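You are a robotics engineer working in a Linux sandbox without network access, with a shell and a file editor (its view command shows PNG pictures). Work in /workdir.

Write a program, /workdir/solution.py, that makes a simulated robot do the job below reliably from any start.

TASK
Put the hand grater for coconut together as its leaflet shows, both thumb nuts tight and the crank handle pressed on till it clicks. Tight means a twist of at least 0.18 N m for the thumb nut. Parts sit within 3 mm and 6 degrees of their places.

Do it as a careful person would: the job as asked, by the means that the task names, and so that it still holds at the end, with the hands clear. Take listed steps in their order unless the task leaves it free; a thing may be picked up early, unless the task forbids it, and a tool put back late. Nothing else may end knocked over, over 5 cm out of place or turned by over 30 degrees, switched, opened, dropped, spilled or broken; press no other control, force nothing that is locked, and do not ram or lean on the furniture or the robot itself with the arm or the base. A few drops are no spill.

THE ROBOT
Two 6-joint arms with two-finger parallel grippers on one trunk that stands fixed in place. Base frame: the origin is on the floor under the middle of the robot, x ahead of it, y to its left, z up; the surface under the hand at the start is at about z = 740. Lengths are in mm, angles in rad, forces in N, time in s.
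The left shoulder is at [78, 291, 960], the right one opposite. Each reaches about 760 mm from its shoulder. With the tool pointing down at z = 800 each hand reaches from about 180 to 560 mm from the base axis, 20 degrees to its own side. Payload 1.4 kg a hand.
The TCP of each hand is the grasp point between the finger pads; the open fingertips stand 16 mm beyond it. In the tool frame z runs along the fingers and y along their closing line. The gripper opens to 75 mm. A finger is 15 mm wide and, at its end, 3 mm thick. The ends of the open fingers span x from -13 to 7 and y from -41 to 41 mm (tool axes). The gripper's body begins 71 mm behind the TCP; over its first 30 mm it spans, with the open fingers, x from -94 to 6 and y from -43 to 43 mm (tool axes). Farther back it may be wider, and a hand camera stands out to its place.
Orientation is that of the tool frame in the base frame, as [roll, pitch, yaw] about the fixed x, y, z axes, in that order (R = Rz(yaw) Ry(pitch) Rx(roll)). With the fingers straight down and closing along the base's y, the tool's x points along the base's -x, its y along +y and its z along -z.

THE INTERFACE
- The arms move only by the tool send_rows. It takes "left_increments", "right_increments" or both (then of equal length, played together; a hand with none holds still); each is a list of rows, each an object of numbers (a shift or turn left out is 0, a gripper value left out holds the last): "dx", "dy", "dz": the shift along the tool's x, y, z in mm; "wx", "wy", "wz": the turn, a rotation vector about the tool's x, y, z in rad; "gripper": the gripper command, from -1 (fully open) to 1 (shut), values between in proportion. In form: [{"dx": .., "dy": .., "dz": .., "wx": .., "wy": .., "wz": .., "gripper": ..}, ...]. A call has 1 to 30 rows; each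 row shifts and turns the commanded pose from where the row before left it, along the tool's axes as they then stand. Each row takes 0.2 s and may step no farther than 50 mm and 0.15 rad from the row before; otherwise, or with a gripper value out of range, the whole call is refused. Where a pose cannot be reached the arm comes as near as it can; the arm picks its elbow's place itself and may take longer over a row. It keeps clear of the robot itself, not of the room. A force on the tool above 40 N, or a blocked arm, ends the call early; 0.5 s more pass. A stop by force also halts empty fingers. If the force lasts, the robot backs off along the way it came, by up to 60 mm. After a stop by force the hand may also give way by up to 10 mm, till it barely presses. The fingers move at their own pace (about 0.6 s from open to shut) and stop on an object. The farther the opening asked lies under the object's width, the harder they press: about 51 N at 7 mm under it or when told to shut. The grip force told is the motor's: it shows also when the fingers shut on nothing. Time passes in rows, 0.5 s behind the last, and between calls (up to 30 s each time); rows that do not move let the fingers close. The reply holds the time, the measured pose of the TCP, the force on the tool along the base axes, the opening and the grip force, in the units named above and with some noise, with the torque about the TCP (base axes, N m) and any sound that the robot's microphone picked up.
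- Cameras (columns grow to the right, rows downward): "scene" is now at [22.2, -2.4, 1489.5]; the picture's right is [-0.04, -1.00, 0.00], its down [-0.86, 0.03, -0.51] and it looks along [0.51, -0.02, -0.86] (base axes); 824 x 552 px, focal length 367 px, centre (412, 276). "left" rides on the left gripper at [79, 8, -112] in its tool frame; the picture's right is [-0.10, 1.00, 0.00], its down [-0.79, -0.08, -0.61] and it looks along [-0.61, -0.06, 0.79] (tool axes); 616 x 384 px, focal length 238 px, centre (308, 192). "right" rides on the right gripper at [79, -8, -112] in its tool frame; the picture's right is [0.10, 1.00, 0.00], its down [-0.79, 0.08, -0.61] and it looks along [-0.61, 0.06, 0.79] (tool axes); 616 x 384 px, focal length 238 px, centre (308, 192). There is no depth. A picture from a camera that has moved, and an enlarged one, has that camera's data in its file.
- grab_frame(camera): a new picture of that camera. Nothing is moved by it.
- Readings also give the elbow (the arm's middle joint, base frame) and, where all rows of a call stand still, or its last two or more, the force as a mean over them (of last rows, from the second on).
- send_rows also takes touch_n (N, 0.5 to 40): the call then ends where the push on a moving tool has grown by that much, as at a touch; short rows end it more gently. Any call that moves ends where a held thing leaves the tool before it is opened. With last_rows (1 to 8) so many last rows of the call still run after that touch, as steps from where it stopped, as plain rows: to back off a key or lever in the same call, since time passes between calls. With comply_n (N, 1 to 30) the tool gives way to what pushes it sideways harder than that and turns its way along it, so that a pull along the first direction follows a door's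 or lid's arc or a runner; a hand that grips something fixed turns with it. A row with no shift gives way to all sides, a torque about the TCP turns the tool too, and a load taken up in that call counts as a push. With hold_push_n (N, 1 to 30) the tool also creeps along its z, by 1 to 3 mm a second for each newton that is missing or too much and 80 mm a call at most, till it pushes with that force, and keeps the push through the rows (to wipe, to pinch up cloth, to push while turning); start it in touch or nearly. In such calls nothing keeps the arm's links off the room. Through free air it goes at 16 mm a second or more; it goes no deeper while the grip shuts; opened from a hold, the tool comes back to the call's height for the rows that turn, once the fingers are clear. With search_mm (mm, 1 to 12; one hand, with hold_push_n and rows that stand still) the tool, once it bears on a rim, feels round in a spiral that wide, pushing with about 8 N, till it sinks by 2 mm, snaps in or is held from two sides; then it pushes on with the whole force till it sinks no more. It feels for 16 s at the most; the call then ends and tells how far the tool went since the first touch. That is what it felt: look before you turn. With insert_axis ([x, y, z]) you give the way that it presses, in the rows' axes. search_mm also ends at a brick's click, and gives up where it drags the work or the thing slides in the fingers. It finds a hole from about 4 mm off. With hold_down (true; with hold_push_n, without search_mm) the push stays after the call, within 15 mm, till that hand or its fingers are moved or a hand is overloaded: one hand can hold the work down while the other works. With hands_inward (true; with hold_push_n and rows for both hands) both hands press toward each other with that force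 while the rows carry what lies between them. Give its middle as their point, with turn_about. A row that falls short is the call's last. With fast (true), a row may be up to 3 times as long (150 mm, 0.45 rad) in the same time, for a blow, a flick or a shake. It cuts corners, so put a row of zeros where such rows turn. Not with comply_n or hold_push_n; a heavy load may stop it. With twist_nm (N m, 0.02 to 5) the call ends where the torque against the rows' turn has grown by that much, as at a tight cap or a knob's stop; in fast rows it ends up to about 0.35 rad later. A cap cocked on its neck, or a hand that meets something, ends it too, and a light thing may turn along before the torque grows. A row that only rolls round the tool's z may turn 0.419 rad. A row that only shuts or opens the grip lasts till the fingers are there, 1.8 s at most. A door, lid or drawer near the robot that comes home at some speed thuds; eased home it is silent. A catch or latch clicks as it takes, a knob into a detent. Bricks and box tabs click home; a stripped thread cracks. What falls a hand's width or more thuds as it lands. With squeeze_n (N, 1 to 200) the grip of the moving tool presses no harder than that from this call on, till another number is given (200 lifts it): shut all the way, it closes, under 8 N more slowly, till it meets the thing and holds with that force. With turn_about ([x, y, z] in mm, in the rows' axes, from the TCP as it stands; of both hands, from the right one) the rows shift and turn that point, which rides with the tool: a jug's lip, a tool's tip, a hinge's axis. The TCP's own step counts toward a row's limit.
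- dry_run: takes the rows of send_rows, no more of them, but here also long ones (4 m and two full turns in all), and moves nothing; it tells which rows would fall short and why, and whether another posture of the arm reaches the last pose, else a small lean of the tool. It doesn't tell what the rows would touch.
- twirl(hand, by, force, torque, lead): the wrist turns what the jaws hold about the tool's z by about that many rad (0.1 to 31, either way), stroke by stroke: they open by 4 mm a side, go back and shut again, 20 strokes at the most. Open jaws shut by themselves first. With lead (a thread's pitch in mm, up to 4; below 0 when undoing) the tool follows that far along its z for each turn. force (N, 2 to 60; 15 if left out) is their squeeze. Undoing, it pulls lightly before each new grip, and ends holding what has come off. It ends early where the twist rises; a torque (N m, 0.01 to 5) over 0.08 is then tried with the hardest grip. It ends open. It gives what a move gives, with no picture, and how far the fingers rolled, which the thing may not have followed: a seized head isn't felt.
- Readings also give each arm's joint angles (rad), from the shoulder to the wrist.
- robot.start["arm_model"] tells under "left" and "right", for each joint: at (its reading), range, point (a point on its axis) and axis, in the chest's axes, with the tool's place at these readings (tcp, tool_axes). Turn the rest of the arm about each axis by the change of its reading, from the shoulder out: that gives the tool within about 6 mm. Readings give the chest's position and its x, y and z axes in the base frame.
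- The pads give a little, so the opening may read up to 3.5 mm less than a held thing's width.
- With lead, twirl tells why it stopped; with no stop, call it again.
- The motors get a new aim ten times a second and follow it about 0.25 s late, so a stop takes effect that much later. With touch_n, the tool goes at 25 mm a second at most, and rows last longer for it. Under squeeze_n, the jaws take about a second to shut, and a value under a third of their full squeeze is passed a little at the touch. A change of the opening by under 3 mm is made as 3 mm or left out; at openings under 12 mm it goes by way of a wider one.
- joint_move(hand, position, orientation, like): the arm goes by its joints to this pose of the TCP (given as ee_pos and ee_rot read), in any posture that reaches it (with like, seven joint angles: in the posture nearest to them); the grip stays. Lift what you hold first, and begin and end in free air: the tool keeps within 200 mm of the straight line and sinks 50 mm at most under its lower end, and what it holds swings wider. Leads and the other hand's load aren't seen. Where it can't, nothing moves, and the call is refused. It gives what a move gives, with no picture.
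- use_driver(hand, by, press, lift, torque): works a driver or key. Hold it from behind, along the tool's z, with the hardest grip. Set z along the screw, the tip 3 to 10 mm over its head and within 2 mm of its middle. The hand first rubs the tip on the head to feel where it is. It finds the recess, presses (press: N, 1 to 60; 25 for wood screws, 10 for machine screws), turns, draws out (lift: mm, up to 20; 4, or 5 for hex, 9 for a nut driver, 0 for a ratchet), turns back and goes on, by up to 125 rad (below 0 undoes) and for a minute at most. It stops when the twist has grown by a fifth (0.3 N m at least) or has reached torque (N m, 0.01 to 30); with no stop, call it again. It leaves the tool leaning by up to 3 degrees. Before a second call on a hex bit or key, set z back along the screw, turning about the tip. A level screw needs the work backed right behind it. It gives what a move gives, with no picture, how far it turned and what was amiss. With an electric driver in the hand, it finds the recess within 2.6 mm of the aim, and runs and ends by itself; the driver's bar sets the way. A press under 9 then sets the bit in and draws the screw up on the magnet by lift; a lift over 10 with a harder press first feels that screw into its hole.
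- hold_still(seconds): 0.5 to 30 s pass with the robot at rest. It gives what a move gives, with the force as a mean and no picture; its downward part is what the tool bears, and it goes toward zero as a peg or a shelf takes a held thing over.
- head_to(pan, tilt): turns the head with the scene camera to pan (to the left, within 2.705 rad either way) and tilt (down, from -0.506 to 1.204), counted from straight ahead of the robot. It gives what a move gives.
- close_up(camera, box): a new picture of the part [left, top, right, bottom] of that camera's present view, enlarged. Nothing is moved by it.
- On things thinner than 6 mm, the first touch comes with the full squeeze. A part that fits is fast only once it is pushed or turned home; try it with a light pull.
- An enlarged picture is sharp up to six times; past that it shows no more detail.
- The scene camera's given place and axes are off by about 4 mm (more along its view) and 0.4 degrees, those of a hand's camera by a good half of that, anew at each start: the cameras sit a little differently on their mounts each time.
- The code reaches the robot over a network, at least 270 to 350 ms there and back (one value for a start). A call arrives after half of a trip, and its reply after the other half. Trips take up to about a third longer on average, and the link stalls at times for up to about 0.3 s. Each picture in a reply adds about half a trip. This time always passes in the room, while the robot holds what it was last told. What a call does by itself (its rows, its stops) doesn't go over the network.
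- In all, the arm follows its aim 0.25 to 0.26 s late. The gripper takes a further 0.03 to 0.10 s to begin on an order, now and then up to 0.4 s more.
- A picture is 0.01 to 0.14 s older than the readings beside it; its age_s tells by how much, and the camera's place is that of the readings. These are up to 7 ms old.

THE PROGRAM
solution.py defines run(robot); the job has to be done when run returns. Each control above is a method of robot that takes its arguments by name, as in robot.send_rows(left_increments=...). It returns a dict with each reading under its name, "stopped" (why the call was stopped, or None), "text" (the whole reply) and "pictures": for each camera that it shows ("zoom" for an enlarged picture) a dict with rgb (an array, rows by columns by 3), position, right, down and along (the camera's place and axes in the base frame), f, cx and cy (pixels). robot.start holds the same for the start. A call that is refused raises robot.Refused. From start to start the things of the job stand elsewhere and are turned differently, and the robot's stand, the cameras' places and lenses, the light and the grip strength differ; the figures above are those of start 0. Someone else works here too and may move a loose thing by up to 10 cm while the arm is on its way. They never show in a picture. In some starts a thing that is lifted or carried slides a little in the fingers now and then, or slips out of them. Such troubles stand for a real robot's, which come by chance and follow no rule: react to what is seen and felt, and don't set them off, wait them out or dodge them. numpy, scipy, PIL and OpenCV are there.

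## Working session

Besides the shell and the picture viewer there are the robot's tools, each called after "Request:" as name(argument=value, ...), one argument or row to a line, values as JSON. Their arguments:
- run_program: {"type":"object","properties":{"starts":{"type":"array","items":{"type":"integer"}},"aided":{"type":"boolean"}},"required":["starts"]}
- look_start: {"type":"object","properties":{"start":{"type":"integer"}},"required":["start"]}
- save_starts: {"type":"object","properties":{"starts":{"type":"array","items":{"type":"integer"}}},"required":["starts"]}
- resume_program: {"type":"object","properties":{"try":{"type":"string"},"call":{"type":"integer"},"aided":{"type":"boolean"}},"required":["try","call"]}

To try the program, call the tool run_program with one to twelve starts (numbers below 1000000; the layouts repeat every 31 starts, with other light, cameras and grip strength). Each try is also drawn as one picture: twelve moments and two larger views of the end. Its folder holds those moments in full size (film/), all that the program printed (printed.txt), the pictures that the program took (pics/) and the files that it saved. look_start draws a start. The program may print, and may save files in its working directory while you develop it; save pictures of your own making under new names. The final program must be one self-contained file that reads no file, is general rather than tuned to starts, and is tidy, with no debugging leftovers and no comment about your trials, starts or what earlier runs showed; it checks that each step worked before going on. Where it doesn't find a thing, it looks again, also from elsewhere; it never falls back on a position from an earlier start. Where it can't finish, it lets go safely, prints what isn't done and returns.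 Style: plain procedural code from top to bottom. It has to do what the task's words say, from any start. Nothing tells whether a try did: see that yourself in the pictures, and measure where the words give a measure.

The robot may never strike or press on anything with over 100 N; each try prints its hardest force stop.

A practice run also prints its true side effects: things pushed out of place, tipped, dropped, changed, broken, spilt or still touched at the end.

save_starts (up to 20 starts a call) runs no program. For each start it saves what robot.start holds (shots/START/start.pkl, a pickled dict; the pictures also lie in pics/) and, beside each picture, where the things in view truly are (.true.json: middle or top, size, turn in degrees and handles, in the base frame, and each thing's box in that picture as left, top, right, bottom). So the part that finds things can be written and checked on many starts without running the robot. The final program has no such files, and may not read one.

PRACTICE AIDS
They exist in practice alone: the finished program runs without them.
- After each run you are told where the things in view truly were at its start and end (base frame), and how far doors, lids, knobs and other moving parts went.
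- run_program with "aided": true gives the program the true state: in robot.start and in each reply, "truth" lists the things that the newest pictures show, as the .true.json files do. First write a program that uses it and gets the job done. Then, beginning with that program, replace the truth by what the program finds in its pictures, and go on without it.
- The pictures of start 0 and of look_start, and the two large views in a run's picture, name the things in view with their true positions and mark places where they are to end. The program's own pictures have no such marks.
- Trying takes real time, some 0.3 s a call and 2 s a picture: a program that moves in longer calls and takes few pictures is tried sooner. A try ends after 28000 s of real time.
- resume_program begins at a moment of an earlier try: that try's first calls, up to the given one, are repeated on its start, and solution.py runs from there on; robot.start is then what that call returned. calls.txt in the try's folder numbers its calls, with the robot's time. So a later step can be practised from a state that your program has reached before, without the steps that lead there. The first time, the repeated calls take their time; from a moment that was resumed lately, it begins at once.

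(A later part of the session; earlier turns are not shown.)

```bash
cd /workdir; cat src/m8_steps.py src/m9_run.py
```

```text
# ---------------------------------------------------------------- the catch pan

def pan_goals():
    """The gripper is too wide for the walls, so the pan is set down short, if need be with its far end raised."""
    goals = [goal_on('frame', S @ pose((0, -72, 22.5), (pitch * DEG, 0, 0)) @ pose((0, 72 - short, 0)) @ turn,
                     S[:3, :3] @ (0, -45, 120), pitch / 25 + short / 100)
             for S in HALF_TURNS for turn in HALF_TURNS for short in (30, 36, 44, 53) for pitch in (0, 8, 15)]
    others = obstacles(['pan', 'frame'])
    return [goal for goal in goals if room_for(SHAPES['pan'], goal.T, others) > 3]


def nudge_plan():
    """A hand and a pose, on the pan, in which shut fingers press on its floor between the frame's walls."""
    things, best = obstacles(['pan']), None
    ends = [where('pan'), where('frame') @ pan_home()]
    for y in (0, 15, -15, 30, -30):
        for tip in grips_at((0, y, 0), (1, 0, 0), 0, 0, tilts=range(-45, 46, 5), beyond=16, cost=abs(y) / 60):
            tip.T = shifted(tip.T, UP * (3 - apply(tip.T, gripper_shape(0).corners)[:, 2].min()))
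            for hand in HANDS:
                cost = tip.cost + strain(hand, [S @ T for S in ends for T in (tip.T, backed(tip.T, 50))])
                if cost < (best.cost if best else np.inf):
                    cost += sum(crowding([shifted(S @ tip.T, UP * 8), backed(S @ tip.T, 50)], 0, things + [(SHAPES['pan'], S)])
                                for S in ends)
                    if cost < (best.cost if best else np.inf):
                        best = Bag(hand=hand, T=tip.T, cost=cost)
    return best


def pan_home():
    return pose((0, 0, 18)) @ HALF_TURNS[int(relative('pan')[0, 0] < 0)]


def note_pan(shift, mm, ridge):
    """Note the pan anew, shifted on the frame: with one end on the ridge at that side (1 or -1), or flat (0)."""
    T = inv(where('frame')) @ shifted(where('pan'), shift)
    y = ridge * max(ridge * T[1, 3], 2.5) if ridge else np.clip(T[1, 3], -2, 2)
    tilt = 4.5 / (132 - min(abs(y), 60)) * ridge
    T = pose((T[0, 3], y, 18 + 65 * abs(tilt)), (tilt, 0, 0)) @ pose(w=(0, 0, np.arctan2(T[1, 0], T[0, 0])))
    note('pan', 'frame', T, spread((min(mm, 2.5), mm if ridge else 1.5, .2), (.003, .003, .025)))


def pan_ridge():
    """The side at which the pan is seen to lie on a ridge, or 0."""
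    lean = relative('pan')[1, 2]
    return -np.sign(lean) * (abs(lean) > .55 * DEG)


def nudge_pan(force=3.5):
    """Press on the pan's floor, draw the pan off the ridge and up to the other one, then to the middle."""
    plan, home = nudge_plan(), goal_on('frame', pan_home(), UP)
    if not plan:
        raise Trouble('no hand reaches into the pan')
    hand = plan.hand
    say('nudge', hand, plan.cost, untwist(plan.T))
    park(other(hand))

    def tip():
        return where('frame') @ shifted(home.pose, miss('pan', home)[0]) @ plan.T

    def way_home():
        return where('frame')[:3, :3] @ (miss('pan', home)[0] * (-1, -1, 0))

    approach(hand, backed(tip(), 50), 0)
    must_see(hand, 'pan', 'frame')
    ease_in_air(hand, shifted(tip(), UP * 8), step=15.)
    must_see(hand, 'pan', 'frame')
    ease(hand, tip(), -UP * force, step=5.)
    look(hand, 'pan', 'frame')
    turned, friction = tool(hand)[:3, :3].T, 2.
    for _ in range(12):
        way, ridge, before = way_home(), pan_ridge(), tool(hand)[:3, 3]
        say('pan', rel('pan'), 'friction', friction, 'tip', (inv(where('pan')) @ tool(hand))[:3, 3])
        if norm(way) < 1. and not ridge:
            break
        last = ridge and norm(way) < 22
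        step = way - where('frame')[:3, 1] * ridge * 9 if last else way * min(1, 25 / norm(way), 1 - 8 * abs(ridge) / norm(way))
        ease(hand, axes(*turned, before + step), unit(step) * friction - UP * force, step=5.)
        moved = (tool(hand)[:3, 3] - before) * (1, 1, 0)
        note_pan(moved, 1 + .3 * norm(moved), 0 if last else ridge)
        look(hand, 'pan', 'frame')
        if not last:
            friction = np.clip(friction + np.clip(.25 * (step - way + way_home()) @ unit(step), -.6, .6), 0, 4)
    here = axes(*turned, tool(hand)[:3, 3])
    ease(hand, here, shake=.7)
    slide(hand, shifted(here, UP * 20), step=8.)
    note_pan(0, 1.5, pan_ridge())
    must_see(hand, 'pan', 'frame')
    say('pan', rel('pan'))
    slide(hand, backed(tip(), 50))


def pan_is_home():
    off, turned = miss('pan', goal_on('frame', pan_home(), UP))
    return norm(off[:2]) < 2.2 and abs(turned[2]) < 4 * DEG and not pan_ridge()


def fit_pan(_):
    if now.parts['pan'].on != 'frame':
        plan = fetch('pan', pan_goals)
        put_in(plan.hand, plan.goal, 1.2, 1., near=2.5)
        let_go(plan.hand, 'frame')
        note_pan(0, 2.5, np.sign(relative('pan')[1, 3]))
        must_see(plan.hand, 'pan', 'frame')
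    nudge_pan()
    if not pan_is_home():
        raise Trouble('the pan is not in the middle')


# ---------------------------------------------------------------- blocks, roller, hopper and pusher

def seat(name, goals, mm, deg):
    """Put a part in from above, let it go and see that it stays there."""
    plan = fetch(name, goals)
    put_in(plan.hand, plan.goal, mm, deg)
    let_go(plan.hand, 'frame')
    must_see(plan.hand, name, 'frame')
    off, turned = miss(name, plan.goal)
    say('seated', name, off, turned / DEG)
    if abs(off[2]) > 2.:
        raise Trouble(f'the {name} is not down in its place')


def free_sides(kind):
    """The ends of the frame that still lack a block, or a nut, as half turns."""
    taken = [np.sign(relative(n)[0, 3]) for n, part in now.parts.items() if kind_of(n) == kind and part.on == 'frame']
    return [S for S in HALF_TURNS if np.sign(S[0, 0]) not in taken]


def block_goals():
    return [goal_on('frame', S @ pose((60, 0, 82)) @ turn, UP * 68) for S in free_sides('block') for turn in HALF_TURNS]


def roller_goals():
    """The long end goes to a side at which the crank can be pressed on."""
    goals = []
    for S in HALF_TURNS:
        cost = min(crank_cost(S), 20)
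        goals += [goal_on('frame', S @ pose((0, 0, 100)) @ turn, UP * 62, cost) for turn in spins((1, 0, 0), 15)]
    return [goal for goal in goals if goal.cost < min(g.cost for g in goals) + 3]


def hopper_goals():
    return [goal_on('frame', S @ pose((0, 0, 128)), UP * 40) for S in HALF_TURNS]


def pusher_goals():
    return [goal_on('hopper', S @ pose((0, 0, 5.5)), UP * 64) for S in HALF_TURNS]


# ---------------------------------------------------------------- the thumb nuts

NUT_LOOSE, NUT_TIGHT, PITCH = 137., 130.4, 1.


def nut_goals():
    return [goal_on('frame', S @ pose((60, 55, NUT_LOOSE)) @ turn, UP * 30) for S in free_sides('nut') for turn in spins(UP, 15)]


def stroke_plan(stud, things):
    """The hand, the grip and the arc of angles with which a nut at the pose stud is turned fastest, or None."""
    best, angles = None, np.arange(0, 720, 5)
    turns = stud @ np.array(spins(UP, 5))
    for tilt in range(-70, 31, 10):
        grip = grips_at((0, 0, 22.5), (0, 1, 0), 26.8, 42, tilts=[tilt], beyond=7)[0]
        T, clear = turns @ grip.T, {}
        for hand in HANDS:
            good = strain(hand, [T, shifted(T, UP * 8), backed(T, 25)]) < .95
            if best and good.sum() * 5 <= best.worth:
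                continue
            for k in np.flatnonzero(good):
                if k not in clear:
                    clear[k] = hand_room(T[k], grip.opening, things) > 3
                good[k] = clear[k]
            run = 0
            for angle, fine in zip(angles, np.tile(good, 2)):
                run = run + 5 if fine else 0
                worth = min(run - 5, 150) * (1 - abs(tilt) / 250)
                if worth > (best.worth if best else 15):
                    best = Bag(hand=hand, grip=grip, first=angle, last=angle - min(run - 5, 150), worth=worth)
    return best


def tighten(name):
    """Turn a nut down its stud stroke by stroke, till it is seen to be seated and withstands a firm twist."""
    place = relative(name)[:3, 3]
    place = np.array([60 * np.sign(place[0]), 55 * np.sign(place[0]), np.clip(place[2], NUT_TIGHT, NUT_LOOSE)])
    note(name, 'frame', pose(place), spread((.5, .5, 1.5), .005))
    plan = stroke_plan(where('frame') @ pose((*place[:2], NUT_TIGHT)), obstacles([name]))
    if not plan:
        raise Trouble(f'no hand can turn the {name}')
    say('STROKES', plan.hand, plan.first, plan.last, untwist(plan.grip.T))
    hand = plan.hand

    def at(angle):
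        return where('frame') @ pose(relative(name)[:3, 3], UP * angle * DEG) @ plan.grip.T

    def arc(start, end, step, push=None):
        count = int(abs(end - start) / step) + 2
        return [now.order[hand]] + [order_for(hand, at(angle), push) for angle in np.linspace(start, end, count)[1:29]]

    park(other(hand))
    approach(hand, backed(at(plan.first), 25), plan.grip.opening)
    must_see(hand, name, 'frame')
    turned, unseen, resisted, stuck = 0., np.inf, False, 0
    while turned < 12 * 360 and stuck < 5:
        if unseen > 280 or resisted:
            ease_in_air(hand, at(plan.first), step=12.)
            doubt_more('frame', flat_spread(where('frame'), 1.5, .015))
            must_see(hand, name, 'frame')
            unseen = 0
        final = resisted and relative(name)[2, 3] < NUT_TIGHT + 3
        if final:
            resisted = play(hand, arc(plan.first, max(plan.last, plan.first - 55), 2.), 0, 'torque', twist_nm=.4, squeeze_n=35)
        else:
            stroke = arc(plan.first, plan.last, 8., -UP * 1.5 * (relative(name)[2, 3] > NUT_LOOSE - 1.5))
            resisted = play(hand, stroke, 0, 'torque', twist_nm=.25, squeeze_n=20)
        if abs(opening_of(hand) - plan.grip.width) > 4:
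            raise Trouble(f'the fingers did not close well on the {name}')
        R = where('frame')[:3, :3].T @ tool(hand)[:3, :3] @ plan.grip.T[:3, :3].T
        by = (plan.first - np.arctan2(R[1, 0], R[0, 0]) / DEG + 30) % 360 - 30
        if resisted: say('stroke', round(turned), round(by), final, resisted, rel(name)[2], now.reply[hand + '_torque'])
        if final and resisted:
            set_grip(hand, plan.grip.opening)
            return slide(hand, backed(tool(hand), 25), step=10.)
        turned, unseen, stuck = turned + by, unseen + by, stuck + 1 if by < 10 else 0
        now.parts[name].pose[2, 3] -= min(PITCH * by / 360, relative(name)[2, 3] - NUT_TIGHT)
        doubt_more(name, spread((0, 0, by / 150), 0))
        play(hand, arc(plan.first - by, plan.first, 8.), plan.grip.opening)
    raise Trouble(f'the {name} does not get tight')


def fit_nut(name):
    if now.parts[name].on != 'frame':
        plan = fetch(name, nut_goals)
        put_in(plan.hand, plan.goal, .8, 1.5, pushes=(1, 2, 3), near=2.5)
        let_go(plan.hand, 'frame')
    tighten(name)


# ---------------------------------------------------------------- the crank

CRANK_LOOSE, CRANK_HOME = 88., 86.5


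def crank_side():
    return HALF_TURNS[int(relative('roller')[0, 0] < 0)]


def crank_zone(S):
    return footprint(Bag(corners=box(70, 175, -75, 75, 0, 1).corners), where('frame') @ S)


def pusher_in_way(S):
    return (crank_zone(S) & footprint(SHAPES['pusher'], where('pusher'))).any()


def crank_goals(S=None):
    """The crank slides freely up to here; S is the half turn that leads to the roller's long end."""
    S = crank_side() if S is None else S
    goals = [goal_on('frame', S @ pose((CRANK_LOOSE, 0, 100)) @ turn, S[:3, :3] @ (40, 0, 0), (1 - turn[2, 2]) / 3, push=25.)
             for turn in spins((1, 0, 0), 15)]
    return [goal for goal in goals if min(room_for(SHAPES['crank'], shifted(goal.T, goal.above * k), []) for k in (0, 1)) > 4]


def crank_cost(S):
    """What it will cost to press the crank on at that end of the frame."""
    goals, grips = crank_goals(S), GRIPS['crank']
    things = [(SHAPES['frame'], where('frame')), (SHAPES['hopper'], where('frame') @ pose((0, 0, 128)))]
    costs = put_costs(grips, goals, HANDS).min(0)
    for k, g in zip(*np.unravel_index(np.argsort(costs, axis=None)[:40], costs.shape)):
        cost = costs[k, g] + crowding(put_poses(goals[k], grips[g]), grips[g].width + 10, things)
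        if cost < np.inf:
            return cost + (0 if choose('crank', goals) else 1) + pusher_in_way(S)
    return np.inf


def press_home(hand, goal):
    """Press the held crank on in short pushes, each firmer than the last, till it clicks."""
    now.heard = ''
    for force in (22, 23.5, 25, 27, 29):
        rest, firm, peak = [order_for(hand, aim(hand, goal), toward(goal) * f) for f in (2, 16, force)]
        rise = paced([now.order[hand], firm], 20.) + [firm] + paced([firm, peak], 20.) + [peak] * 2
        play(hand, rise + paced([peak, rest], 30.), ends_by='blocked')
        say('pressed', force, now.heard)
        if 'snap' in now.heard or 'click' in now.heard:
            return
        doubt_more('frame', flat_spread(where('frame'), 3, .01))
        doubt_more('crank', grip_spread(relative('crank'), 1, .02))
        must_see(hand, 'crank', 'frame')
    raise Trouble('the crank does not click')


def fit_crank(_):
    if pusher_in_way(crank_side()):
        move_aside('pusher', crank_zone(crank_side()))
    plan = fetch('crank', crank_goals)
    put_in(plan.hand, plan.goal, 1., 1., pushes=(3, 6), near=2.5)
    press_home(plan.hand, plan.goal)
    doubt_more('frame', flat_spread(where('frame'), 2, .01))
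    look(plan.hand, 'crank', 'frame')
    now.heard = ''
    let_go(plan.hand, 'frame')
    note('crank', 'frame', crank_side() @ pose((CRANK_HOME, 0, 100)), spread(1.5, (.2, .02, .02)))
    if 'thud' in now.heard:
        must_see(plan.hand, 'crank')
# ---------------------------------------------------------------- after a trouble

def put_back(hand):
    """Lower what a hand holds, in whatever pose, to where it was picked up."""
    name = held_by(hand)
    approach(hand, shifted(now.picked_at[hand], UP * 35))
    ease(hand, shifted(now.picked_at[hand], UP * 2), step=6., shake=.5)
    now.grip[hand] = Bag(width=opening_of(hand))
    let_go(hand, 'table')
    now.lost.add(name)


def draw_back(hand):
    """Bring a hand out of wherever it is, and see whether and how it still holds its part."""
    name = held_by(hand)
    if name:
        call('hold_still', seconds=.8)
        doubt_more(name, grip_spread(relative(name), 3, .08))
        now.lost.discard(name)
        if opening_of(hand) < EMPTY:
            note(name, 'table', where(name), spread(1, .01))
            now.lost.add(name)
    if hand in now.way_back:
        if not held_by(hand):
            slide(hand, tool(hand))
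            set_grip(hand, opening_of(hand) + 14)
        slide(hand, now.way_back.pop(hand), step=12.)
    if held_by(hand) and not look(hand, name):
        put_back(hand)


def find_again(name):
    """Look for a lost part from high up: first where it was, then all around."""
    near = where(name)[:3, 3]
    in_air = now.parts[name].on == 'table' and apply(where(name), now.parts[name].shape.corners)[:, 2].min() > TABLE + 6
    places = sorted(viewpoints(), key=lambda place: -seen_well(*place, near) + norm(place[1][:3, 3] - near) / 1000)
    for hand, T in places[:0 if in_air else 2 if now.parts[name].on == 'table' else 5]:
        look_from(hand, T)
        if look(hand, name):
            return
    if name == 'frame':
        raise Trouble('the frame cannot be found')
    del now.parts[name]
    survey(near=near)


def recover():
    for hand in HANDS:
        draw_back(hand)
    while now.lost:
        find_again(now.lost.pop())
    survey()


def persist(step, name):
    """Do a step; after a trouble, learn anew how things stand and try again."""
    for tries in range(6):
        try:
            if tries:
                recover()
            return step(name)
        except Trouble as why:
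            print(f'{name}: {why}')
            say('TROUBLE', name, why)
    raise Trouble(f'the {name} could not be fitted')


def finish():
    """Set down what is still held, and take the hands away."""
    for hand in HANDS:
        try:
            draw_back(hand)
            if held_by(hand):
                plan = set_down_plan(held_by(hand), spots(held_by(hand)))
                if plan:
                    put_down(hand, plan.goal)
            park(hand)
        except Trouble as why:
            print(why)


# ---------------------------------------------------------------- the job

def find_parts(_):
    first = [(hand, viewpoint(hand, *place)) for hand in HANDS for place in ((25, 0, 0), (30, 1, 95), (25, 1, -95), (-20, 1, 0))]
    map_table(survey(first))


STEPS = [('parts', find_parts),
         ('pan', fit_pan),
         ('block 1', lambda name: seat(name, block_goals, .8, 1.)),
         ('block 2', lambda name: seat(name, block_goals, .8, 1.)),
         ('roller', lambda name: seat(name, roller_goals, .8, 1.)),
         ('hopper', lambda name: seat(name, hopper_goals, .8, .5)),
         ('nut 1', fit_nut),
         ('nut 2', fit_nut),
         ('crank', fit_crank),
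         ('pusher', lambda name: seat(name, pusher_goals, .8, 1.))]


def run(robot):
    begin(robot)
    to_do = list(STEPS)
    try:
        while to_do:
            name, step = to_do[0]
            persist(step, name)
            say('DONE', name)
            to_do.pop(0)
    except Trouble as why:
        print(why)
    finish()
    print('Not done: ' + ', '.join(name for name, _ in to_do) if to_do else 'The grater is put together.')
```

```bash
cd /workdir; cat src/m6a_find.py; cat dev/build.py dev/d.sh dev/mk.sh dev/ed.py
```

```text
# ---------------------------------------------------------------- finding parts in a picture

def outline(core, radius, step, turns, merit, rests):
    """How a kind is searched for: a disc that shows its paint, the steps, the merit of a find, and how it can lie."""
    return Bag(core=np.array(core, float), radius=radius, step=step, turns=turns, merit=merit, rests=rests)


OUTLINES = dict(
    frame=outline((0, 0, 18), 60, 10., range(0, 180, 6), .6, [(0, 0, 0)]),
    hopper=outline((0, 0, 3), 54, 6., range(0, 180, 6), .54, [(0, 0, 0)]),
    pan=outline((0, 0, 20), 36, 6., range(0, 180, 6), .61, [(0, 0, 0)]),
    roller=outline((0, 0, 0), 14, 4., range(0, 360, 6), .5, [(0, 0, 0)]),
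    crank=outline((12, 0, 0), 6, 2.5, range(0, 360, 8), .62, [(88, 0, 0)]),
    block=outline((0, 0, 18), 9, 2.5, range(0, 180, 10), .54, [(0, 0, 0)]),
    nut=outline((0, 0, 18), 6, 2.5, [0], .58, [(0, 0, 0)]),
    pusher=outline((0, 0, 50), 20, 3.5, range(0, 180, 12), .59, [(0, 0, 0)]))
WOOD = PAINTS.index('wood')


def ring(radius, count=8):
    t = np.arange(count) * 2 * np.pi / count
    return np.c_[np.cos(t), np.sin(t), np.zeros(count)] * radius


def resting(kind, turn):
    """The pose of a part that lies on the table, turned so, with its core over the origin."""
    T = pose(w=np.array(turn) * DEG)
    return shifted(T, apply(T, OUTLINES[kind].core) * (-1, -1, 0) + UP * (TABLE - apply(T, SHAPES[kind].corners)[:, 2].min()))


def masked(view, covers):
    """The pixels that these solids hide."""
    mask = np.zeros(view.rgb.shape[:2], np.uint8)
    for solids, T, _ in covers:
        for C in (apply(T, s.corners) for s in solids):
            if C[:, 2].min() > 1:
                cv2.fillConvexPoly(mask, cv2.convexHull(np.int32(project(view, C).clip(-9999, 9999))), 1)
    return mask > 0


def in_sight(view, unhidden, C):
    """Which of the points C (camera axes) show in a view, and their pixels."""
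    u = project(view, C)
    return (C[..., 2] > 20) & (u > 0).all(-1) & (u < np.array(unhidden.shape[::-1]) - 1).all(-1) & pixels(unhidden[None], 0, u), u


def gripper_pixels(view):
    mask = masked(view, [view.gripper])
    mask[int(.7 * len(mask)):, int(.3 * mask.shape[1]):int(.74 * mask.shape[1])] = True
    return mask


def unhidden(view):
    """The pixels that show neither the gripper nor a known part."""
    return ~morph(masked(view, covers_in(view)) | gripper_pixels(view), cv2.MORPH_DILATE, 3)


def sightings(view, kind, rest):
    """Poses on the table at which a wide view may show a part of that kind, with their scores, best first."""
    sort, body, T = OUTLINES[kind], SHAPES[kind], resting(kind, rest)
    back, free, paint = inv(camera(view.hand)), unhidden(view), PAINTS.index(body.solids[0].paint)
    core, reach = apply(T, sort.core), norm(apply(T, body.corners)[:, :2], axis=1).max()
    places = np.stack(np.meshgrid(np.arange(60, 820, sort.step), np.arange(-820, 820, sort.step), [0]), -1).reshape(-1, 3)
    C = apply(back, places + core)
    places = places[in_sight(view, free, C)[0] & (norm(C, axis=1) < 620)]
    promise = np.ones(len(places))
    for points, layer, least in ((core + ring(sort.radius), paint, .7), (UP * TABLE + ring(reach + 12, 16), WOOD, .3)):
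        shows, u = in_sight(view, free, apply(back, places[:, None] + points))
        share = np.sum(shows & pixels(view.paints, layer, u), 1) / np.maximum(shows.sum(1), .6 * len(points))
        places, promise = places[share >= least], (promise * share)[share >= least]
    busy = np.min([cv2.GaussianBlur(edges * free, (0, 0), 9) for edges in edge_maps(view)], 0)
    promise *= pixels(busy[None], 0, project(view, apply(back, places + core))) if paint == WOOD else 1
    scale = min(1, 620 / (sort.step * view.f))
    small, found = shrunk(view, scale), []
    for _ in range(12 if paint == WOOD else 5):
        if not promise.any():
            break
        patch = norm(places - places[promise.argmax()], axis=1) < 40 + reach / 4
        P, promise = places[patch & (promise > 0)], promise * ~patch
        for angle in sort.turns:
            S = pose(w=UP * angle * DEG) @ T
            points = edge_points(small, body, back @ shifted(S, P.mean(0)), [], 2.)
            few = slice(None, None, 1 + len(points.u) // 70)
            if len(points.u) < 10:
                continue
            C = apply(back @ S, points.P[few]) + (P @ back[:3, :3].T)[:, None]
            shows, u = in_sight(view, free, C)
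            n, side = points.n[few], np.round(np.arctan2(points.n[few, 1], points.n[few, 0]) * 8 / np.pi).astype(int) % 8
            inside, outside = [pixels(view.paints, points.paint[few], u + k * n / scale) for k in (-2, 2.5)]
            score = pixels(edge_maps(small), side, project(small, C)) * (.4 + .6 * inside)
            score *= 1 - .6 * (outside & points.rim[few] & (points.paint[few] != WOOD))
            score = np.sum(score * shows, 1) / np.maximum(shows.sum(1), .8 * len(n))
            found += [Bag(T=shifted(S, P[k]), score=score[k]) for k in np.argsort(-score)[:2]]
    best = []
    for one in sorted(found, key=lambda one: -one.score):
        if len(best) < 6 and all(gap(one.T, b.T) @ np.array([1, 50]) > 25 for b in best):
            best.append(one)
    return best


def share_in_sight(view, name):
    """How much of a part's edges would show in a view if its own solids alone hid them."""
    body, T = now.parts[name].shape, inv(camera(view.hand)) @ where(name)
    C = apply(T, body.dots)
    shows, u = in_sight(view, np.ones(view.rgb.shape[:2], bool), C)
    for solids, S, _ in covers_in(view, name):
        shows &= ~hidden(solids, apply(inv(S), C), inv(S)[:3, 3], 0)
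    return shows.mean()


def merit_of(name, fit):
    """How surely a fit shows that part: by its edges, its paint within them, and other paint around them."""
    if not fit or not fit.good:
        return 0
    body, view, points = now.parts[name].shape, fit.view, fit.points
    paint = body.solids[0].paint
    paints = {s.paint for s in body.solids} | ({'steel'} if paint == 'black' else set())
    within = masked(view, [(body.solids, fit.T, 0)])
    inner = morph(within, cv2.MORPH_ERODE, 3) & ~masked(view, [view.gripper])
    filled = view.paints[[PAINTS.index(p) for p in paints]].any(0)[inner].sum() / max(inner.sum(), 1)
    beside = (points.u + (3 + view.f / 200) * points.n)[points.rim]
    beside = beside[~pixels((within | masked(view, covers_in(view, name)))[None], 0, beside)]
    alike = pixels(view.paints, PAINTS.index(paint), beside) & ~pixels(view.paints, WOOD, beside)
    return fit.quality * filled * (1 - alike.sum() / max(len(beside), 1) * (.15 if paint in ('steel', 'red') else .8))


def try_sighting(view, name, T):
    """Note a part as it was sighted, along that line of sight, and measure it in an enlarged view."""
    sort = OUTLINES[kind_of(name)]
    note(name, 'table', T, flat_spread(T, 60, 1.5 / len(sort.turns) if len(sort.turns) > 1 else .01))
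    sight = unit(apply(inv(T), camera(view.hand)[:3, 3]) - sort.core)
    A = (np.eye(3) - np.outer(sight, sight)) @ np.c_[np.eye(3), np.cross(sort.core, np.eye(3))] / (.5 * sort.step)
    absorb(slope(lambda: inv(camera(view.hand)) @ where(name), [view.hand, name]), A.T @ A, np.zeros(6))
    fit = measure(view, name)
    return merit_of(name, fit) * (share_in_sight(view, name) > .8)


def spot(wide, name, rests):
    """Look for a part that is not noted yet: try its best sightings, the best also turned, and keep what fits best."""
    sort, before, best = OUTLINES[kind_of(name)], (now.x, now.P), None
    seen = sorted((one for rest in rests for one in sightings(wide, kind_of(name), rest)), key=lambda one: -one.score)
    poses = [one.T for one in seen[:2 + 2 * len(rests)] if one.score > max(.33, .8 * seen[0].score)]
    for T in poses + [None]:
        if T is None:
            if not best or len(sort.turns) == 1:
                break
            core = apply(best.part.pose, sort.core)
            T = shifted(pose(w=UP * sort.turns.stop / 2 * DEG) @ shifted(best.part.pose, -core), core)
        now.x, now.P = before[0].copy(), before[1].copy()
        merit = try_sighting(photo(wide.hand, apply(T, SHAPES[kind_of(name)].corners)), name, T)
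        part = now.parts.pop(name)
        say('sighting', name, round(merit, 2), level(T))
        if merit > (best.merit if best else sort.merit):
            best = Bag(merit=merit, state=(now.x, now.P), part=part)
    now.x, now.P = best.state if best else before
    if best:
        now.parts[name] = best.part
        now.unsure[name] = camera(wide.hand)[:3, 3]
    return bool(best)


def confirm(wide, name):
    """Look at a newly found part from a second place; it is forgotten if it is not there."""
    eye = camera(wide.hand)[:3, 3]
    if norm(eye - now.unsure[name]) > 60 and norm(eye - where(name)[:3, 3]) < 560 and share_in_sight(wide, name) > .85:
        view = photo(wide.hand, apply(where(name), now.parts[name].shape.corners))
        fit = measure(view, name, leeway(name))
        merit = merit_of(name, fit)
        say('confirm', name, round(merit, 2))
        del now.unsure[name]
        if merit < OUTLINES[kind_of(name)].merit - .1:
            del now.parts[name]


def missing():
    return sorted((name for name in NAMES if name not in now.parts), key=lambda name: list(OUTLINES).index(kind_of(name)))


def search(hand, tipped=False):
    """From where the hand is: tie its camera to the known parts, confirm the new ones and look for the missing ones."""
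    look(hand)
    wide = now.view
    if not now.parts or any(fit and fit.good for name, fit in now.fits.items() if now.parts[name].on != hand):
        for name in list(now.unsure):
            confirm(wide, name)
        in_vain = set()
        for name in missing():
            rests = OUTLINES[kind_of(name)].rests
            if kind_of(name) not in in_vain and not spot(wide, name, rests if tipped else rests[:1]):
                in_vain.add(kind_of(name))
    return wide


def hull(points):
    """The cells within the hull of points that are given in cells, column first."""
    return cv2.fillConvexPoly(np.zeros(CELLS, np.uint8), cv2.convexHull(np.int32(np.round(points))), 1) > 0


def morph(cells, how, size):
    return cv2.morphologyEx(np.uint8(cells), how, np.ones((size, size))) > 0


def map_table(views):
    """From the views of the survey: which cells are bare table, and how high other things may stand on the rest."""
    shown, bare = np.zeros(CELLS), np.zeros(CELLS)
    for view in views:
        steady = now.x[SLOT[view.hand]]
        back = inv(ARM_BASE[view.hand] @ twist(steady[12:18]) @ chain(view.joints + steady[:6]) @ mount(view.hand))
        parts = masked(view, [(part.shape.solids, back @ where(name), 0) for name, part in now.parts.items()])
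        covered = morph(parts | gripper_pixels(view), cv2.MORPH_DILATE, 7)
        plain = view.paints[WOOD] & (norm(np.gradient(view.image[..., 0]), axis=0) < .065)
        C = apply(back, CELL_MIDDLES)
        shows, u = in_sight(view, ~covered, C)
        shows &= norm(C, axis=-1) < 750
        shown += shows
        bare += shows & pixels(morph(plain | covered, cv2.MORPH_ERODE, 5)[None], 0, u)
    under = np.any([footprint(part.shape, where(name), 1) for name, part in now.parts.items()], 0)
    clear = under | (bare >= np.maximum(1, .35 * shown))
    corners = cv2.boxPoints(cv2.minAreaRect(np.argwhere(morph(clear, cv2.MORPH_OPEN, 6) | under)[:, ::-1].astype(np.int32)))
    across = unit(min(corners[1] - corners[0], corners[2] - corners[1], key=norm))
    across *= np.sign(across @ (corners.mean(0) + CORNER[::-1] / CELL))
    top = morph(hull(np.r_[corners, corners + 30 * across]), cv2.MORPH_ERODE, 3)
    clutter = morph(morph(top & ~clear, cv2.MORPH_CLOSE, 3) & ~under, cv2.MORPH_OPEN, 3)
    now.ground = TABLE + clutter * np.clip(1.5 * CELL * cv2.distanceTransform(np.uint8(clutter), cv2.DIST_L2, 5), 80, 200)
    between = hull(np.argwhere(under)[:, ::-1])
    beside = morph(between, cv2.MORPH_DILATE, 13) & morph(bare >= np.maximum(2, .7 * shown), cv2.MORPH_CLOSE, 3)
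    now.table = (between | beside) & ~clutter


# ---------------------------------------------------------------- surveying the table

def viewpoint(hand, inward, out, roll):
    """A pose high over the table: turned inward and rolled by these angles, and near (0) or far (1)."""
    side = 1 if hand == 'right' else -1
    return ARM_BASE[hand] @ chain([side * inward * DEG, .1 + .28 * out, 1.55 - .28 * out, 1.44, 0, side * roll * DEG])


def viewpoints():
    return [(hand, viewpoint(hand, inward, out, roll)) for hand in HANDS
            for inward in (-25, 0, 25, 50) for out in (0, 1) for roll in (-95, 0, 95)]


def look_from(hand, T):
    park(other(hand))
    travel(hand, T, None if held_by(hand) else 0)


def seen_well(hand, T, P):
    """How well the hand's camera would see points with the tool at T, from 0 to 1."""
    lens, C = now.lens[hand], apply(inv(T @ mount(hand)), P)
    u = np.abs(project(lens, C) - lens.centre * (1, .72)) / lens.centre
    behind_hand = (project(lens, C)[..., 1] > lens.centre[1] * (.72 + 1.6 * u[..., 0])) & (u[..., 0] < .5)
    return ((C[..., 2] > 20) & (u < (.88, .6)).all(-1) & ~behind_hand) * np.clip((600 - norm(C, axis=-1)) / 200, 0, 1)


def survey(first=(), near=None):
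    """Look from the given places, then from those that show most of what is still wanted, till all parts are sure."""
    places, views, first, seen, hand = viewpoints(), [], list(first), np.zeros(CELLS), None
    while first or missing() or now.unsure:
        if len(views) > 24:
            raise Trouble(f"the {' and '.join(missing() + list(now.unsure))} cannot be found")
        if first:
            hand, T = first.pop(0)
        else:
            known = np.array([where(name)[:3, 3] for name in now.parts] if near is None else [near]).reshape(-1, 3)
            off = norm(CELL_MIDDLES[:, :, None, :2] - known[:, :2], axis=-1).min(-1, initial=600)
            wanted = (np.exp(-(off / 150) ** 2) + .01) * .3 ** seen * bool(missing())

            def gain(place):
                sure = sum(seen_well(*place, where(name)[:3, 3]) for name, eye in now.unsure.items()
                           if norm((place[1] @ mount(place[0]))[:3, 3] - eye) > 80)
                return (np.sum(wanted * seen_well(*place, CELL_MIDDLES)) / (wanted.sum() + 1e-9) + sure / 3) * (1 if place[0] == hand else .8)

            hand, T = places.pop(int(np.argmax([gain(place) for place in places])))
        look_from(hand, T)
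        views.append(search(hand, tipped=near is not None))
        seen += seen_well(hand, T, CELL_MIDDLES)
        say('view', hand, 'missing', missing(), 'unsure', list(now.unsure))
    return views
"""python dev/build.py dev  -> solution.py execs the sources with logging;  python dev/build.py -> tidy single file"""
import sys,glob,re,ast
if sys.argv[1:]==['dev']:
    open('/workdir/solution.py','w').write("exec(open('/workdir/dev/exp.py').read())\nexec(open('/workdir/dev/full.py').read())\n"); sys.exit()
src='\n\n\n'.join(open(f).read().strip('\n') for f in sorted(glob.glob('/workdir/src/m*.py')))+'\n'
lines=src.split('\n'); drop=set()
def is_say(n): return isinstance(n,ast.Expr) and isinstance(n.value,ast.Call) and getattr(n.value.func,'id','')=='say'
for n in ast.walk(ast.parse(src)):
    if is_say(n) or isinstance(n,ast.If) and not n.orelse and all(map(is_say,n.body)): drop|=set(range(n.lineno-1,n.end_lineno))
out='\n'.join(l for i,l in enumerate(lines) if i not in drop); ast.parse(out); assert 'say(' not in out
open(sys.argv[1] if sys.argv[1:] else '/workdir/solution.py','w').write(out); print(len(out.split('\n')),'lines')
#!/bin/bash
# usage: d.sh RUN [from-call] [max lines] [keep-pattern] : compact debug log (default: only say() lines and failed looks)
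r=${1%%.*}; s=${1#*.}; [ "$s" = "$1" ] && s="*"; f=$(ls -d runs/$(printf %03d $r)_start$s | head -1)/dbg.txt
sed -E "s/ (left|right) joints allow.*//; s/send_rows \{'(left|right)_increments': ([0-9]+)/rows \1 \2/; s/ +/ /g; s/\[ /[/g; s/ \]/]/g" $f | awk -F'[][|]' -v n=${2:-0} '($2=="" || $2+0>=n || $0 !~ /^\[/)' | grep -E "${4:-.}" | { if [ -z "$4" ]; then grep -vE "\] (rows .*g [0-9.-]+ ?$|hold_still \{[^}]*\} ?$|look .*ok=True)"; else cat; fi; } | cut -c1-220 | head -${3:-50}
#!/bin/bash
# mk.sh RUN.START CK FIRST [LAST] : solution.py = resume stub
r=${1%%.*}; s=${1#*.}
cat > /workdir/solution.py <<X
exec(open('/workdir/dev/exp.py').read())
exec(open('/workdir/dev/full.py').read())
def run(robot): guarded(lambda r: resume_all(r,'$(printf %03d $r)_start$s',$2,'$3',$( [ -n "$4" ] && echo "'$4'" || echo None)),robot)
X
def sub(f,a,b,n=1):
    f=f if '/' in f else [x for x in __import__('glob').glob('/workdir/src/*.py') if x.split('/')[-1].startswith(f+'_')][0]
    s=open(f).read(); assert s.count(a)>=1,(f,a); assert n==0 or s.count(a)==1,('many',f,a); open(f,'w').write(s.replace(a,b))
def between(f,a,b,new):
    f=f if '/' in f else [x for x in __import__('glob').glob('/workdir/src/*.py') if x.split('/')[-1].startswith(f+'_')][0]
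    s=open(f).read(); i=s.index(a); j=s.index(b,i) if b else len(s); open(f,'w').write(s[:i]+new+s[j:])
```

```bash
cd /workdir; cat dev/exp.py dev/full.py dev/ov1.py tmp/q2.py; cat dev/tools.py | head -120; cat tmp/p1.py
```

```text
import sys,traceback; sys.path.insert(0,'/workdir/dev')
import lib; lib.load(globals()); wrap_dev()
def guarded(f,robot):
    try: f(robot)
    except Exception: say(traceback.format_exc()); print(traceback.format_exc()[-90:])
    finally: pickle.dump(DEV.log,open('log.pkl','wb'))
def show(p): say('PLAN',p.hand,f'cost {p.cost:.2f}','grip',untwist(p.grip.T),'goal',untwist(p.goal.pose))
def resume_all(robot,run,ck,first,last=None):
    restore(robot,f'/workdir/runs/{run}/ck{ck}.pkl'); DEV.aided=False
    names=[n for n,_ in STEPS]
    try:
        for n,step in STEPS[names.index(first):(names.index(last)+1 if last else None)]: persist(step,n); say('DONE',n)
    except Trouble as why: print(why)
    finish()
run0=run; persist0=persist; recover0=recover
def persist(step,name):
    persist0(step,name); checkpoint(name); tell_truth()
def run(robot):
    DEV.aided=False
    guarded(run0,robot)
"""python dev/ov1.py RUN n [scale] [names to refit]: overlay of a saved view; refitted parts in magenta"""
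exec(open('/workdir/dev/dims.py').read())
r_,_,s_=sys.argv[1].partition("."); run=glob.glob(f"/workdir/runs/{int(r_):03d}_start{s_ or chr(42)}")[0]; ims=[]
for n in sys.argv[2].split(','):
    v=load_view(f'{run}/ov/{int(n):04d}.pkl'); s=float(sys.argv[3]) if len(sys.argv)>3 else 1.5
    im=cv2.resize(v.rgb,None,fx=s,fy=s,interpolation=cv2.INTER_CUBIC)
    for name,(on,W) in v.parts.items():
        T=inv(v.C)@W; col=(0,255,255); cov=covers(v,name)
        if any(name.startswith(a) for a in sys.argv[4:]):
            f=match(v,SHAPES[kind_of(name)],T,spread(3,.05),cov)
            if f: d=untwist(inv(T)@f.T); print(n,name,d[:3],d[3:]/DEG,f'q {f.quality:.2f} painted {f.painted:.2f}'); T=f.T; col=(255,0,255)
        for x,y in (edge_points(v,SHAPES[kind_of(name)],T,cov,spacing=5/s).u+.5)*s-.5: cv2.circle(im,(int(round(x)),int(round(y))),1 if s>=2 else 0,col,-1)
    ims.append(im)
sheet(ims,'/workdir/tmp/a.png',min(2,len(ims)))
import pickle,sys,numpy as np
run,a,b,name=sys.argv[1],int(sys.argv[2]),int(sys.argv[3]),sys.argv[4]
log=pickle.load(open(f'/workdir/runs/{run}/log.pkl','rb'))
last=None
for e in log:
    if a<=e['n']<=b:
        r=e['reply']; hs=[h for h in('left','right') if h+'_increments' in e['args']]
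        tt=[(t['centre'],t.get('yaw'),t['tilt']) for t in r.get('truth') or [] if name in t['name']]
        if hs or tt!=last: print(e['n'],e['name'],*[(len(e['args'][h+'_increments']),r[h+'_ee_pos'],r[h+'_gripper_width']) for h in hs],tt if tt!=last else '',(r.get('stopped') or '')[:70],r.get('heard') or '')
        last=tt
import pickle,json,time,os
from sheet import sheet
np.set_printoptions(precision=2,suppress=True,linewidth=200)
TRUE_NAMES={'grater frame':'frame','catch pan':'pan','bearing block':'block','pinned roller':'roller','feed hopper':'hopper','wooden pusher':'pusher','crank handle':'crank','thumb nut':'nut'}
def truth_poses(things):
    out={};cnt={}
    for t in things:
        k=TRUE_NAMES.get(t['name'])
        if not k or 'centre' not in t: continue
        n=k
        if k in('block','nut'): cnt[k]=cnt.get(k,0)+1; n=f'{k} {cnt[k]}'
        x,y,z=t['centre']; a=t['yaw']*DEG
        if k=='roller': T=pose((x,y,763),(0,0,a+np.pi/2))@pose((-15,0,0))
        elif k=='crank': T=pose((x,y,753.5),(0,0,a-np.pi/2))@pose(w=(88*DEG,0,0))@pose((-34.5,0,27))
        else: T=pose((x,y,740),(0,0,a))
        out[n]=T
    return out
def overlay(view,names=None,scale=1,poses=None):
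    im=cv2.resize(view.rgb,None,fx=scale,fy=scale,interpolation=cv2.INTER_CUBIC).copy()
    for n in names or now.parts:
        T=poses[n] if poses else inv(camera(view.hand))@where(n)
        p=edge_points(view,SHAPES[kind_of(n)],T,covers_in(view,n),spacing=3/scale)
        for x,y in (p.u+.5)*scale-.5: im[int(round(y)),int(round(x))]=(0,255,255)
    return im

def say(*a):
    open('dbg.txt','a').write(f"[{DEV.n}|{now.reply.get('time',0) if hasattr(now,'reply') else 0:.0f}] "+' '.join(str(x) for x in a)+'\n')
DEV=Bag(n=0,log=[],views=0,aided=True)
def brief(r,h):
    return f"pos {np.array(r[h+'_ee_pos'])} F {np.array(r[h+'_ft_force'])} M {np.array(r[h+'_torque'])} w {r[h+'_gripper_width']} g {r[h+'_grasp_force']}"
def wrap_dev():
    g=globals(); call0=g['call']; look0=g['look']
    def call_(name,**a):
        try: r=call0(name,**a)
        except Trouble as e: say('REFUSED',e); raise
        finally: DEV.n+=1
        hs=[h for h in HANDS if h+'_increments' in a or a.get('hand')==h]
        if name not in('grab_frame','close_up'):
            extra=[l for l in r['text'].split('\n') if not any(l.startswith(k) for k in ('left_','right_','time','chest','head'))]
            say(name,{k:(len(v) if k.endswith('increments') else v) for k,v in a.items()},*[brief(r,h) for h in hs if h+'_ee_pos' in r],'STOP '+r['stopped'] if r.get('stopped') else '',*extra)
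        if r.get('truth') and DEV.aided and hasattr(now,'ground'): ground_from_truth(r['truth'],True)
        DEV.log.append(dict(n=DEV.n,name=name,args=a,reply={k:v for k,v in r.items() if k!='pictures'}))
        return r
    def look_(hand,*names,**k):
        C0=tool(hand); t=time.time(); ok=look0(hand,*names,**k); d=gap(C0,tool(hand))
        say(f'look {hand} {names} ok={bool(ok)} f={now.view.f:.0f} {time.time()-t:.1f}s corr {d[0]:.1f}mm {d[1]/DEG:.2f}deg',*[f"{n[:3]}{n[-1] if ' ' in n else ''} {f.count}/{f.quality*100:.0f}/{f.painted*100:.0f}/{f.surprise:.1f}"+('' if f.good else '!') for n,f in now.fits.items() if f])
        keep_view(now.view)
        return ok
    g['call']=call_; g['look']=look_
def keep_view(v):
    os.makedirs('ov',exist_ok=True); cv2.imwrite(f'ov/{DEV.n:04d}.jpg',overlay(v)[...,::-1],[1,90])
    pickle.dump(dict(hand=v.hand,rgb=v.rgb,f=v.f,centre=v.centre,read=now.read[v.hand],opening=opening_of(v.hand),C=camera(v.hand),mount=mount(v.hand),parts={n:(p.on,where(n)) for n,p in now.parts.items()},
        good={n:bool(f and f.good) for n,f in getattr(now,'fits',{}).items()}),open(f'ov/{DEV.n:04d}.pkl','wb'))
def checkpoint(tag=''):
    d={k:v for k,v in vars(now).items() if k not in('robot','view','fits','reply')}
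    d['parts']={n:{k:v for k,v in vars(p).items() if k!='shape'} for n,p in now.parts.items()}
    d['reply']={k:v for k,v in now.reply.items() if k not in('pictures',)}
    pickle.dump((d,DEV.n),open(f'ck{DEV.n}.pkl','wb')); say('CHECKPOINT',DEV.n,tag)
def restore(robot,path):
    d,DEV.n=pickle.load(open(path,'rb')); now.picked_at={}; vars(now).update(d); now.robot=robot
    now.parts={n:Bag(shape=SHAPES[kind_of(n)],**p) for n,p in d['parts'].items()}
    if 'left_ee_pos' in robot.start: now.reply=robot.start; now.read={h:read_pose(robot.start,h) for h in HANDS}
def from_truth(things):
    for n,T in truth_poses(things).items(): note(n,'table',T,flat_spread(T,1,.015) if n not in('crank','roller') else spread(2,.05))
def rel(n,on='frame'):
    d=untwist(inv(where(on))@where(n)); return np.r_[d[:3],d[3:]/DEG]
def err(h,T):
    S=tool(h); return np.r_[S[:3,3]-T[:3,3],rotvec(S[:3,:3]@T[:3,:3].T)/DEG]

def ground_from_truth(things,keep=False):
    g=now.ground if keep else np.full(CELLS,TABLE); X,Y=np.meshgrid(*[CORNER[i]+CELL*(np.arange(CELLS[i])+.5) for i in (0,1)],indexing='ij')
    for t in things:
        if t['name'] in TRUE_NAMES or 'size' not in t or 'centre' not in t or t['foot_top_z'][0]<700: continue
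        a=t['yaw']*DEG; dx,dy=X-t['centre'][0],Y-t['centre'][1]; u,v=dx*np.cos(a)+dy*np.sin(a),-dx*np.sin(a)+dy*np.cos(a)
        m=(np.abs(u)<t['size'][0]/2+10)&(np.abs(v)<t['size'][1]/2+10); g[m]=np.maximum(g[m],t['foot_top_z'][1])
    now.ground=g
    if not keep: crude_table()
def aided_begin(robot):
    begin(robot); things=robot.start['truth']; from_truth(things); ground_from_truth(things)
def tell_truth():
    for e in DEV.log[::-1]:
        if e['reply'].get('truth'):
            th=e['reply']['truth']; F=[t for t in th if t['name']=='grater frame']
            if not F: continue
            F=F[0]; S=inv(pose((*F['centre'][:2],740),(0,0,F['yaw']*DEG)))
            say('TRUTH frame',F['centre'],F['yaw'],*[f"| {TRUE_NAMES[t['name']]} {apply(S,t['centre'])} y{t['yaw']-F['yaw']:.0f} t{t['tilt']}" for t in th if t['name'] in TRUE_NAMES and 'centre' in t and t is not F and norm(apply(S,t['centre'])[:2])<150 and t['centre'][2]>768]); return
def crude_table():
    now.table=np.zeros(CELLS,np.uint8); P=np.concatenate([apply(where(n),p.shape.corners) for n,p in now.parts.items()]+[[[240,-700,0],[700,-700,0]]])
    cv2.fillConvexPoly(now.table,cv2.convexHull(np.int32((P[:,1::-1]-CORNER[::-1])/CELL)),1); now.table=now.table>0
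def level(T): return np.r_[T[:2, 3], np.arctan2(T[1, 0], T[0, 0])]
def truth_of(name,zmin=800):
    for e in DEV.log[::-1]:
        th=e['reply'].get('truth') or []
        for t in th:
            if t['name']==name and t['centre'][2]>zmin: return t['centre'],t['yaw'],t['tilt']
def sounds(): return [l for l in now.reply['text'].split('\n') if not any(l.startswith(k) for k in ('left_','right_','time','chest','head','left joints','right joints'))]
exec(open('/workdir/dev/offline.py').read())
def say(*a): pass
def move(name,plan): note(name,'table',plan.goal.T,spread(.1,.001))
def virtual(name,goals):
    s=''
    for _ in range(5):
        t=time.time(); p=choose(name,goals())
        if p:
            G=p.goal; note(name,'frame',inv(where('frame'))@G.T,spread(.1,.001)); return s+f'{p.hand[0]}{p.cost:.1f}'
        p=relay(name,goals())
        if not p:
            g0=now.ground; s+='<way>'
            try: make_way(name,goals)
            except Trouble: return s+'FAIL'
            s+='g' if g0 is not now.ground else ''; continue
        s+=f'({p.hand[0]}{p.cost:.0f})'; note(name,'table',p.goal.T,spread(.1,.001))
    return s+'FAIL'
for k in map(int,sys.argv[1].split(',')):
    t0=time.time()
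    if len(sys.argv)>2:
        exec(open('/workdir/dev/sv.py').read()); say=lambda *a:0
        r=SV(k); restore(r,f'tmp/ck{1000+k}.pkl'); views=pickle.load(open(f'tmp/views{k}.pkl','rb'))
        for v in views: v.joints=joints(inv(ARM_BASE[v.hand])@v.read)
        now.failed=[]
        if missing(): continue
        map_table(views)
    else: setup(k)
    s=f'{k:2d} '+virtual('pan',pan_goals); p=nudge_plan(); s+=' nudge '+(f'{p.hand[0]}{p.cost:.1f}' if p else 'FAIL'); note('pan','frame',pan_home(),spread(.1,.001))
    for n,g in (('block 1',block_goals),('block 2',block_goals),('roller',roller_goals),('hopper',hopper_goals),('nut 1',nut_goals),('nut 2',nut_goals),('crank',crank_goals),('pusher',pusher_goals)):
        if n=='crank' and pusher_in_way(crank_side()):
            p=set_down_plan('pusher',spots('pusher',crank_zone(crank_side()))); s+=' aside' if p else ' asideFAIL'
            if p: note('pusher','table',p.goal.T,spread(.1,.001))
        v=virtual(n,g); s+=f' {n[:2]} '+v
        if 'nut' in n and 'FAIL' not in v:
            p=stroke_plan(where('frame')@pose((*relative(n)[:2,3],NUT_TIGHT)),obstacles([n])); s+=f' [{p.hand[0]}{p.first-p.last}]' if p else ' [FAIL]'
    print(s,'%.0fs'%(time.time()-t0),flush=True)
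```

```bash
cd /workdir; grep -n "DONE\|TROUBLE\|STROKES" runs/037_start12/dbg.txt | cut -c1-200; grep -n "DONE\|TROUBLE\|STROKES" runs/037_start3/dbg.txt | cut -c1-200; ls runs/037_start12 | head -40
```

```text
90:[76|96] DONE parts
157:[124|189] DONE pan
194:[150|232] DONE block 1
231:[176|277] DONE block 2
274:[206|331] DONE roller
328:[245|400] TROUBLE hopper the hopper is not down in its place
368:[273|444] DONE hopper
398:[296|486] STROKES left 325 200 [-5.23  0.   27.56  0.    2.62  0.  ]
458:[351|698] DONE nut 1
491:[376|744] STROKES left 345 295 [-7.06  0.   24.27  0.    2.09  0.  ]
494:[378|750] TROUBLE nut 2 the left camera does not find the nut 2 and frame
503:[386|771] STROKES left 345 295 [-7.06  0.   24.27  0.    2.09  0.  ]
506:[388|776] TROUBLE nut 2 the left camera does not find the nut 2 and frame
515:[396|797] STROKES left 345 295 [-7.06  0.   24.27  0.    2.09  0.  ]
518:[398|802] TROUBLE nut 2 the left camera does not find the nut 2 and frame
527:[406|823] STROKES left 345 295 [-7.06  0.   24.27  0.    2.09  0.  ]
530:[408|829] TROUBLE nut 2 the left camera does not find the nut 2 and frame
539:[416|850] STROKES left 345 290 [-7.26  0.   23.01  0.    1.92  0.  ]
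542:[418|856] TROUBLE nut 2 the left camera does not find the nut 2 and frame
551:[426|877] STROKES left 345 290 [-7.26  0.   23.01  0.    1.92  0.  ]
554:[428|884] TROUBLE nut 2 the left camera does not find the nut 2 and frame
83:[72|86] DONE parts
150:[120|183] DONE pan
238:[181|292] DONE block 1
310:[236|386] DONE block 2
356:[268|445] DONE roller
396:[296|498] DONE hopper
473:[351|599] STROKES left 305 185 [-7.26  0.   23.01  0.    1.92  0.  ]
538:[411|834] DONE nut 1
575:[439|891] STROKES right 355 295 [-7.06  0.   24.27  0.    2.09  0.  ]
578:[441|895] TROUBLE nut 2 the right camera does not find the nut 2 and frame
589:[451|922] STROKES right 355 290 [-7.26  0.   23.01  0.    1.92  0.  ]
598:[459|948] TROUBLE nut 2 the fingers did not close well on the nut 2
602:[462|953] STROKES right 355 290 [-7.26  0.   23.01  0.    1.92  0.  ]
605:[464|955] TROUBLE nut 2 the right camera does not find the nut 2
706:[539|1142] TROUBLE nut 2 the nut 2 cannot be found
795:[602|1296] TROUBLE nut 2 the nut 2 cannot be found
886:[667|1449] TROUBLE nut 2 the nut 2 cannot be found
calls.txt
ck124.pkl
ck150.pkl
ck176.pkl
ck206.pkl
ck273.pkl
ck351.pkl
ck76.pkl
dbg.txt
film
film.png
log.pkl
ov
pics
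printed.txt
solution.py
```

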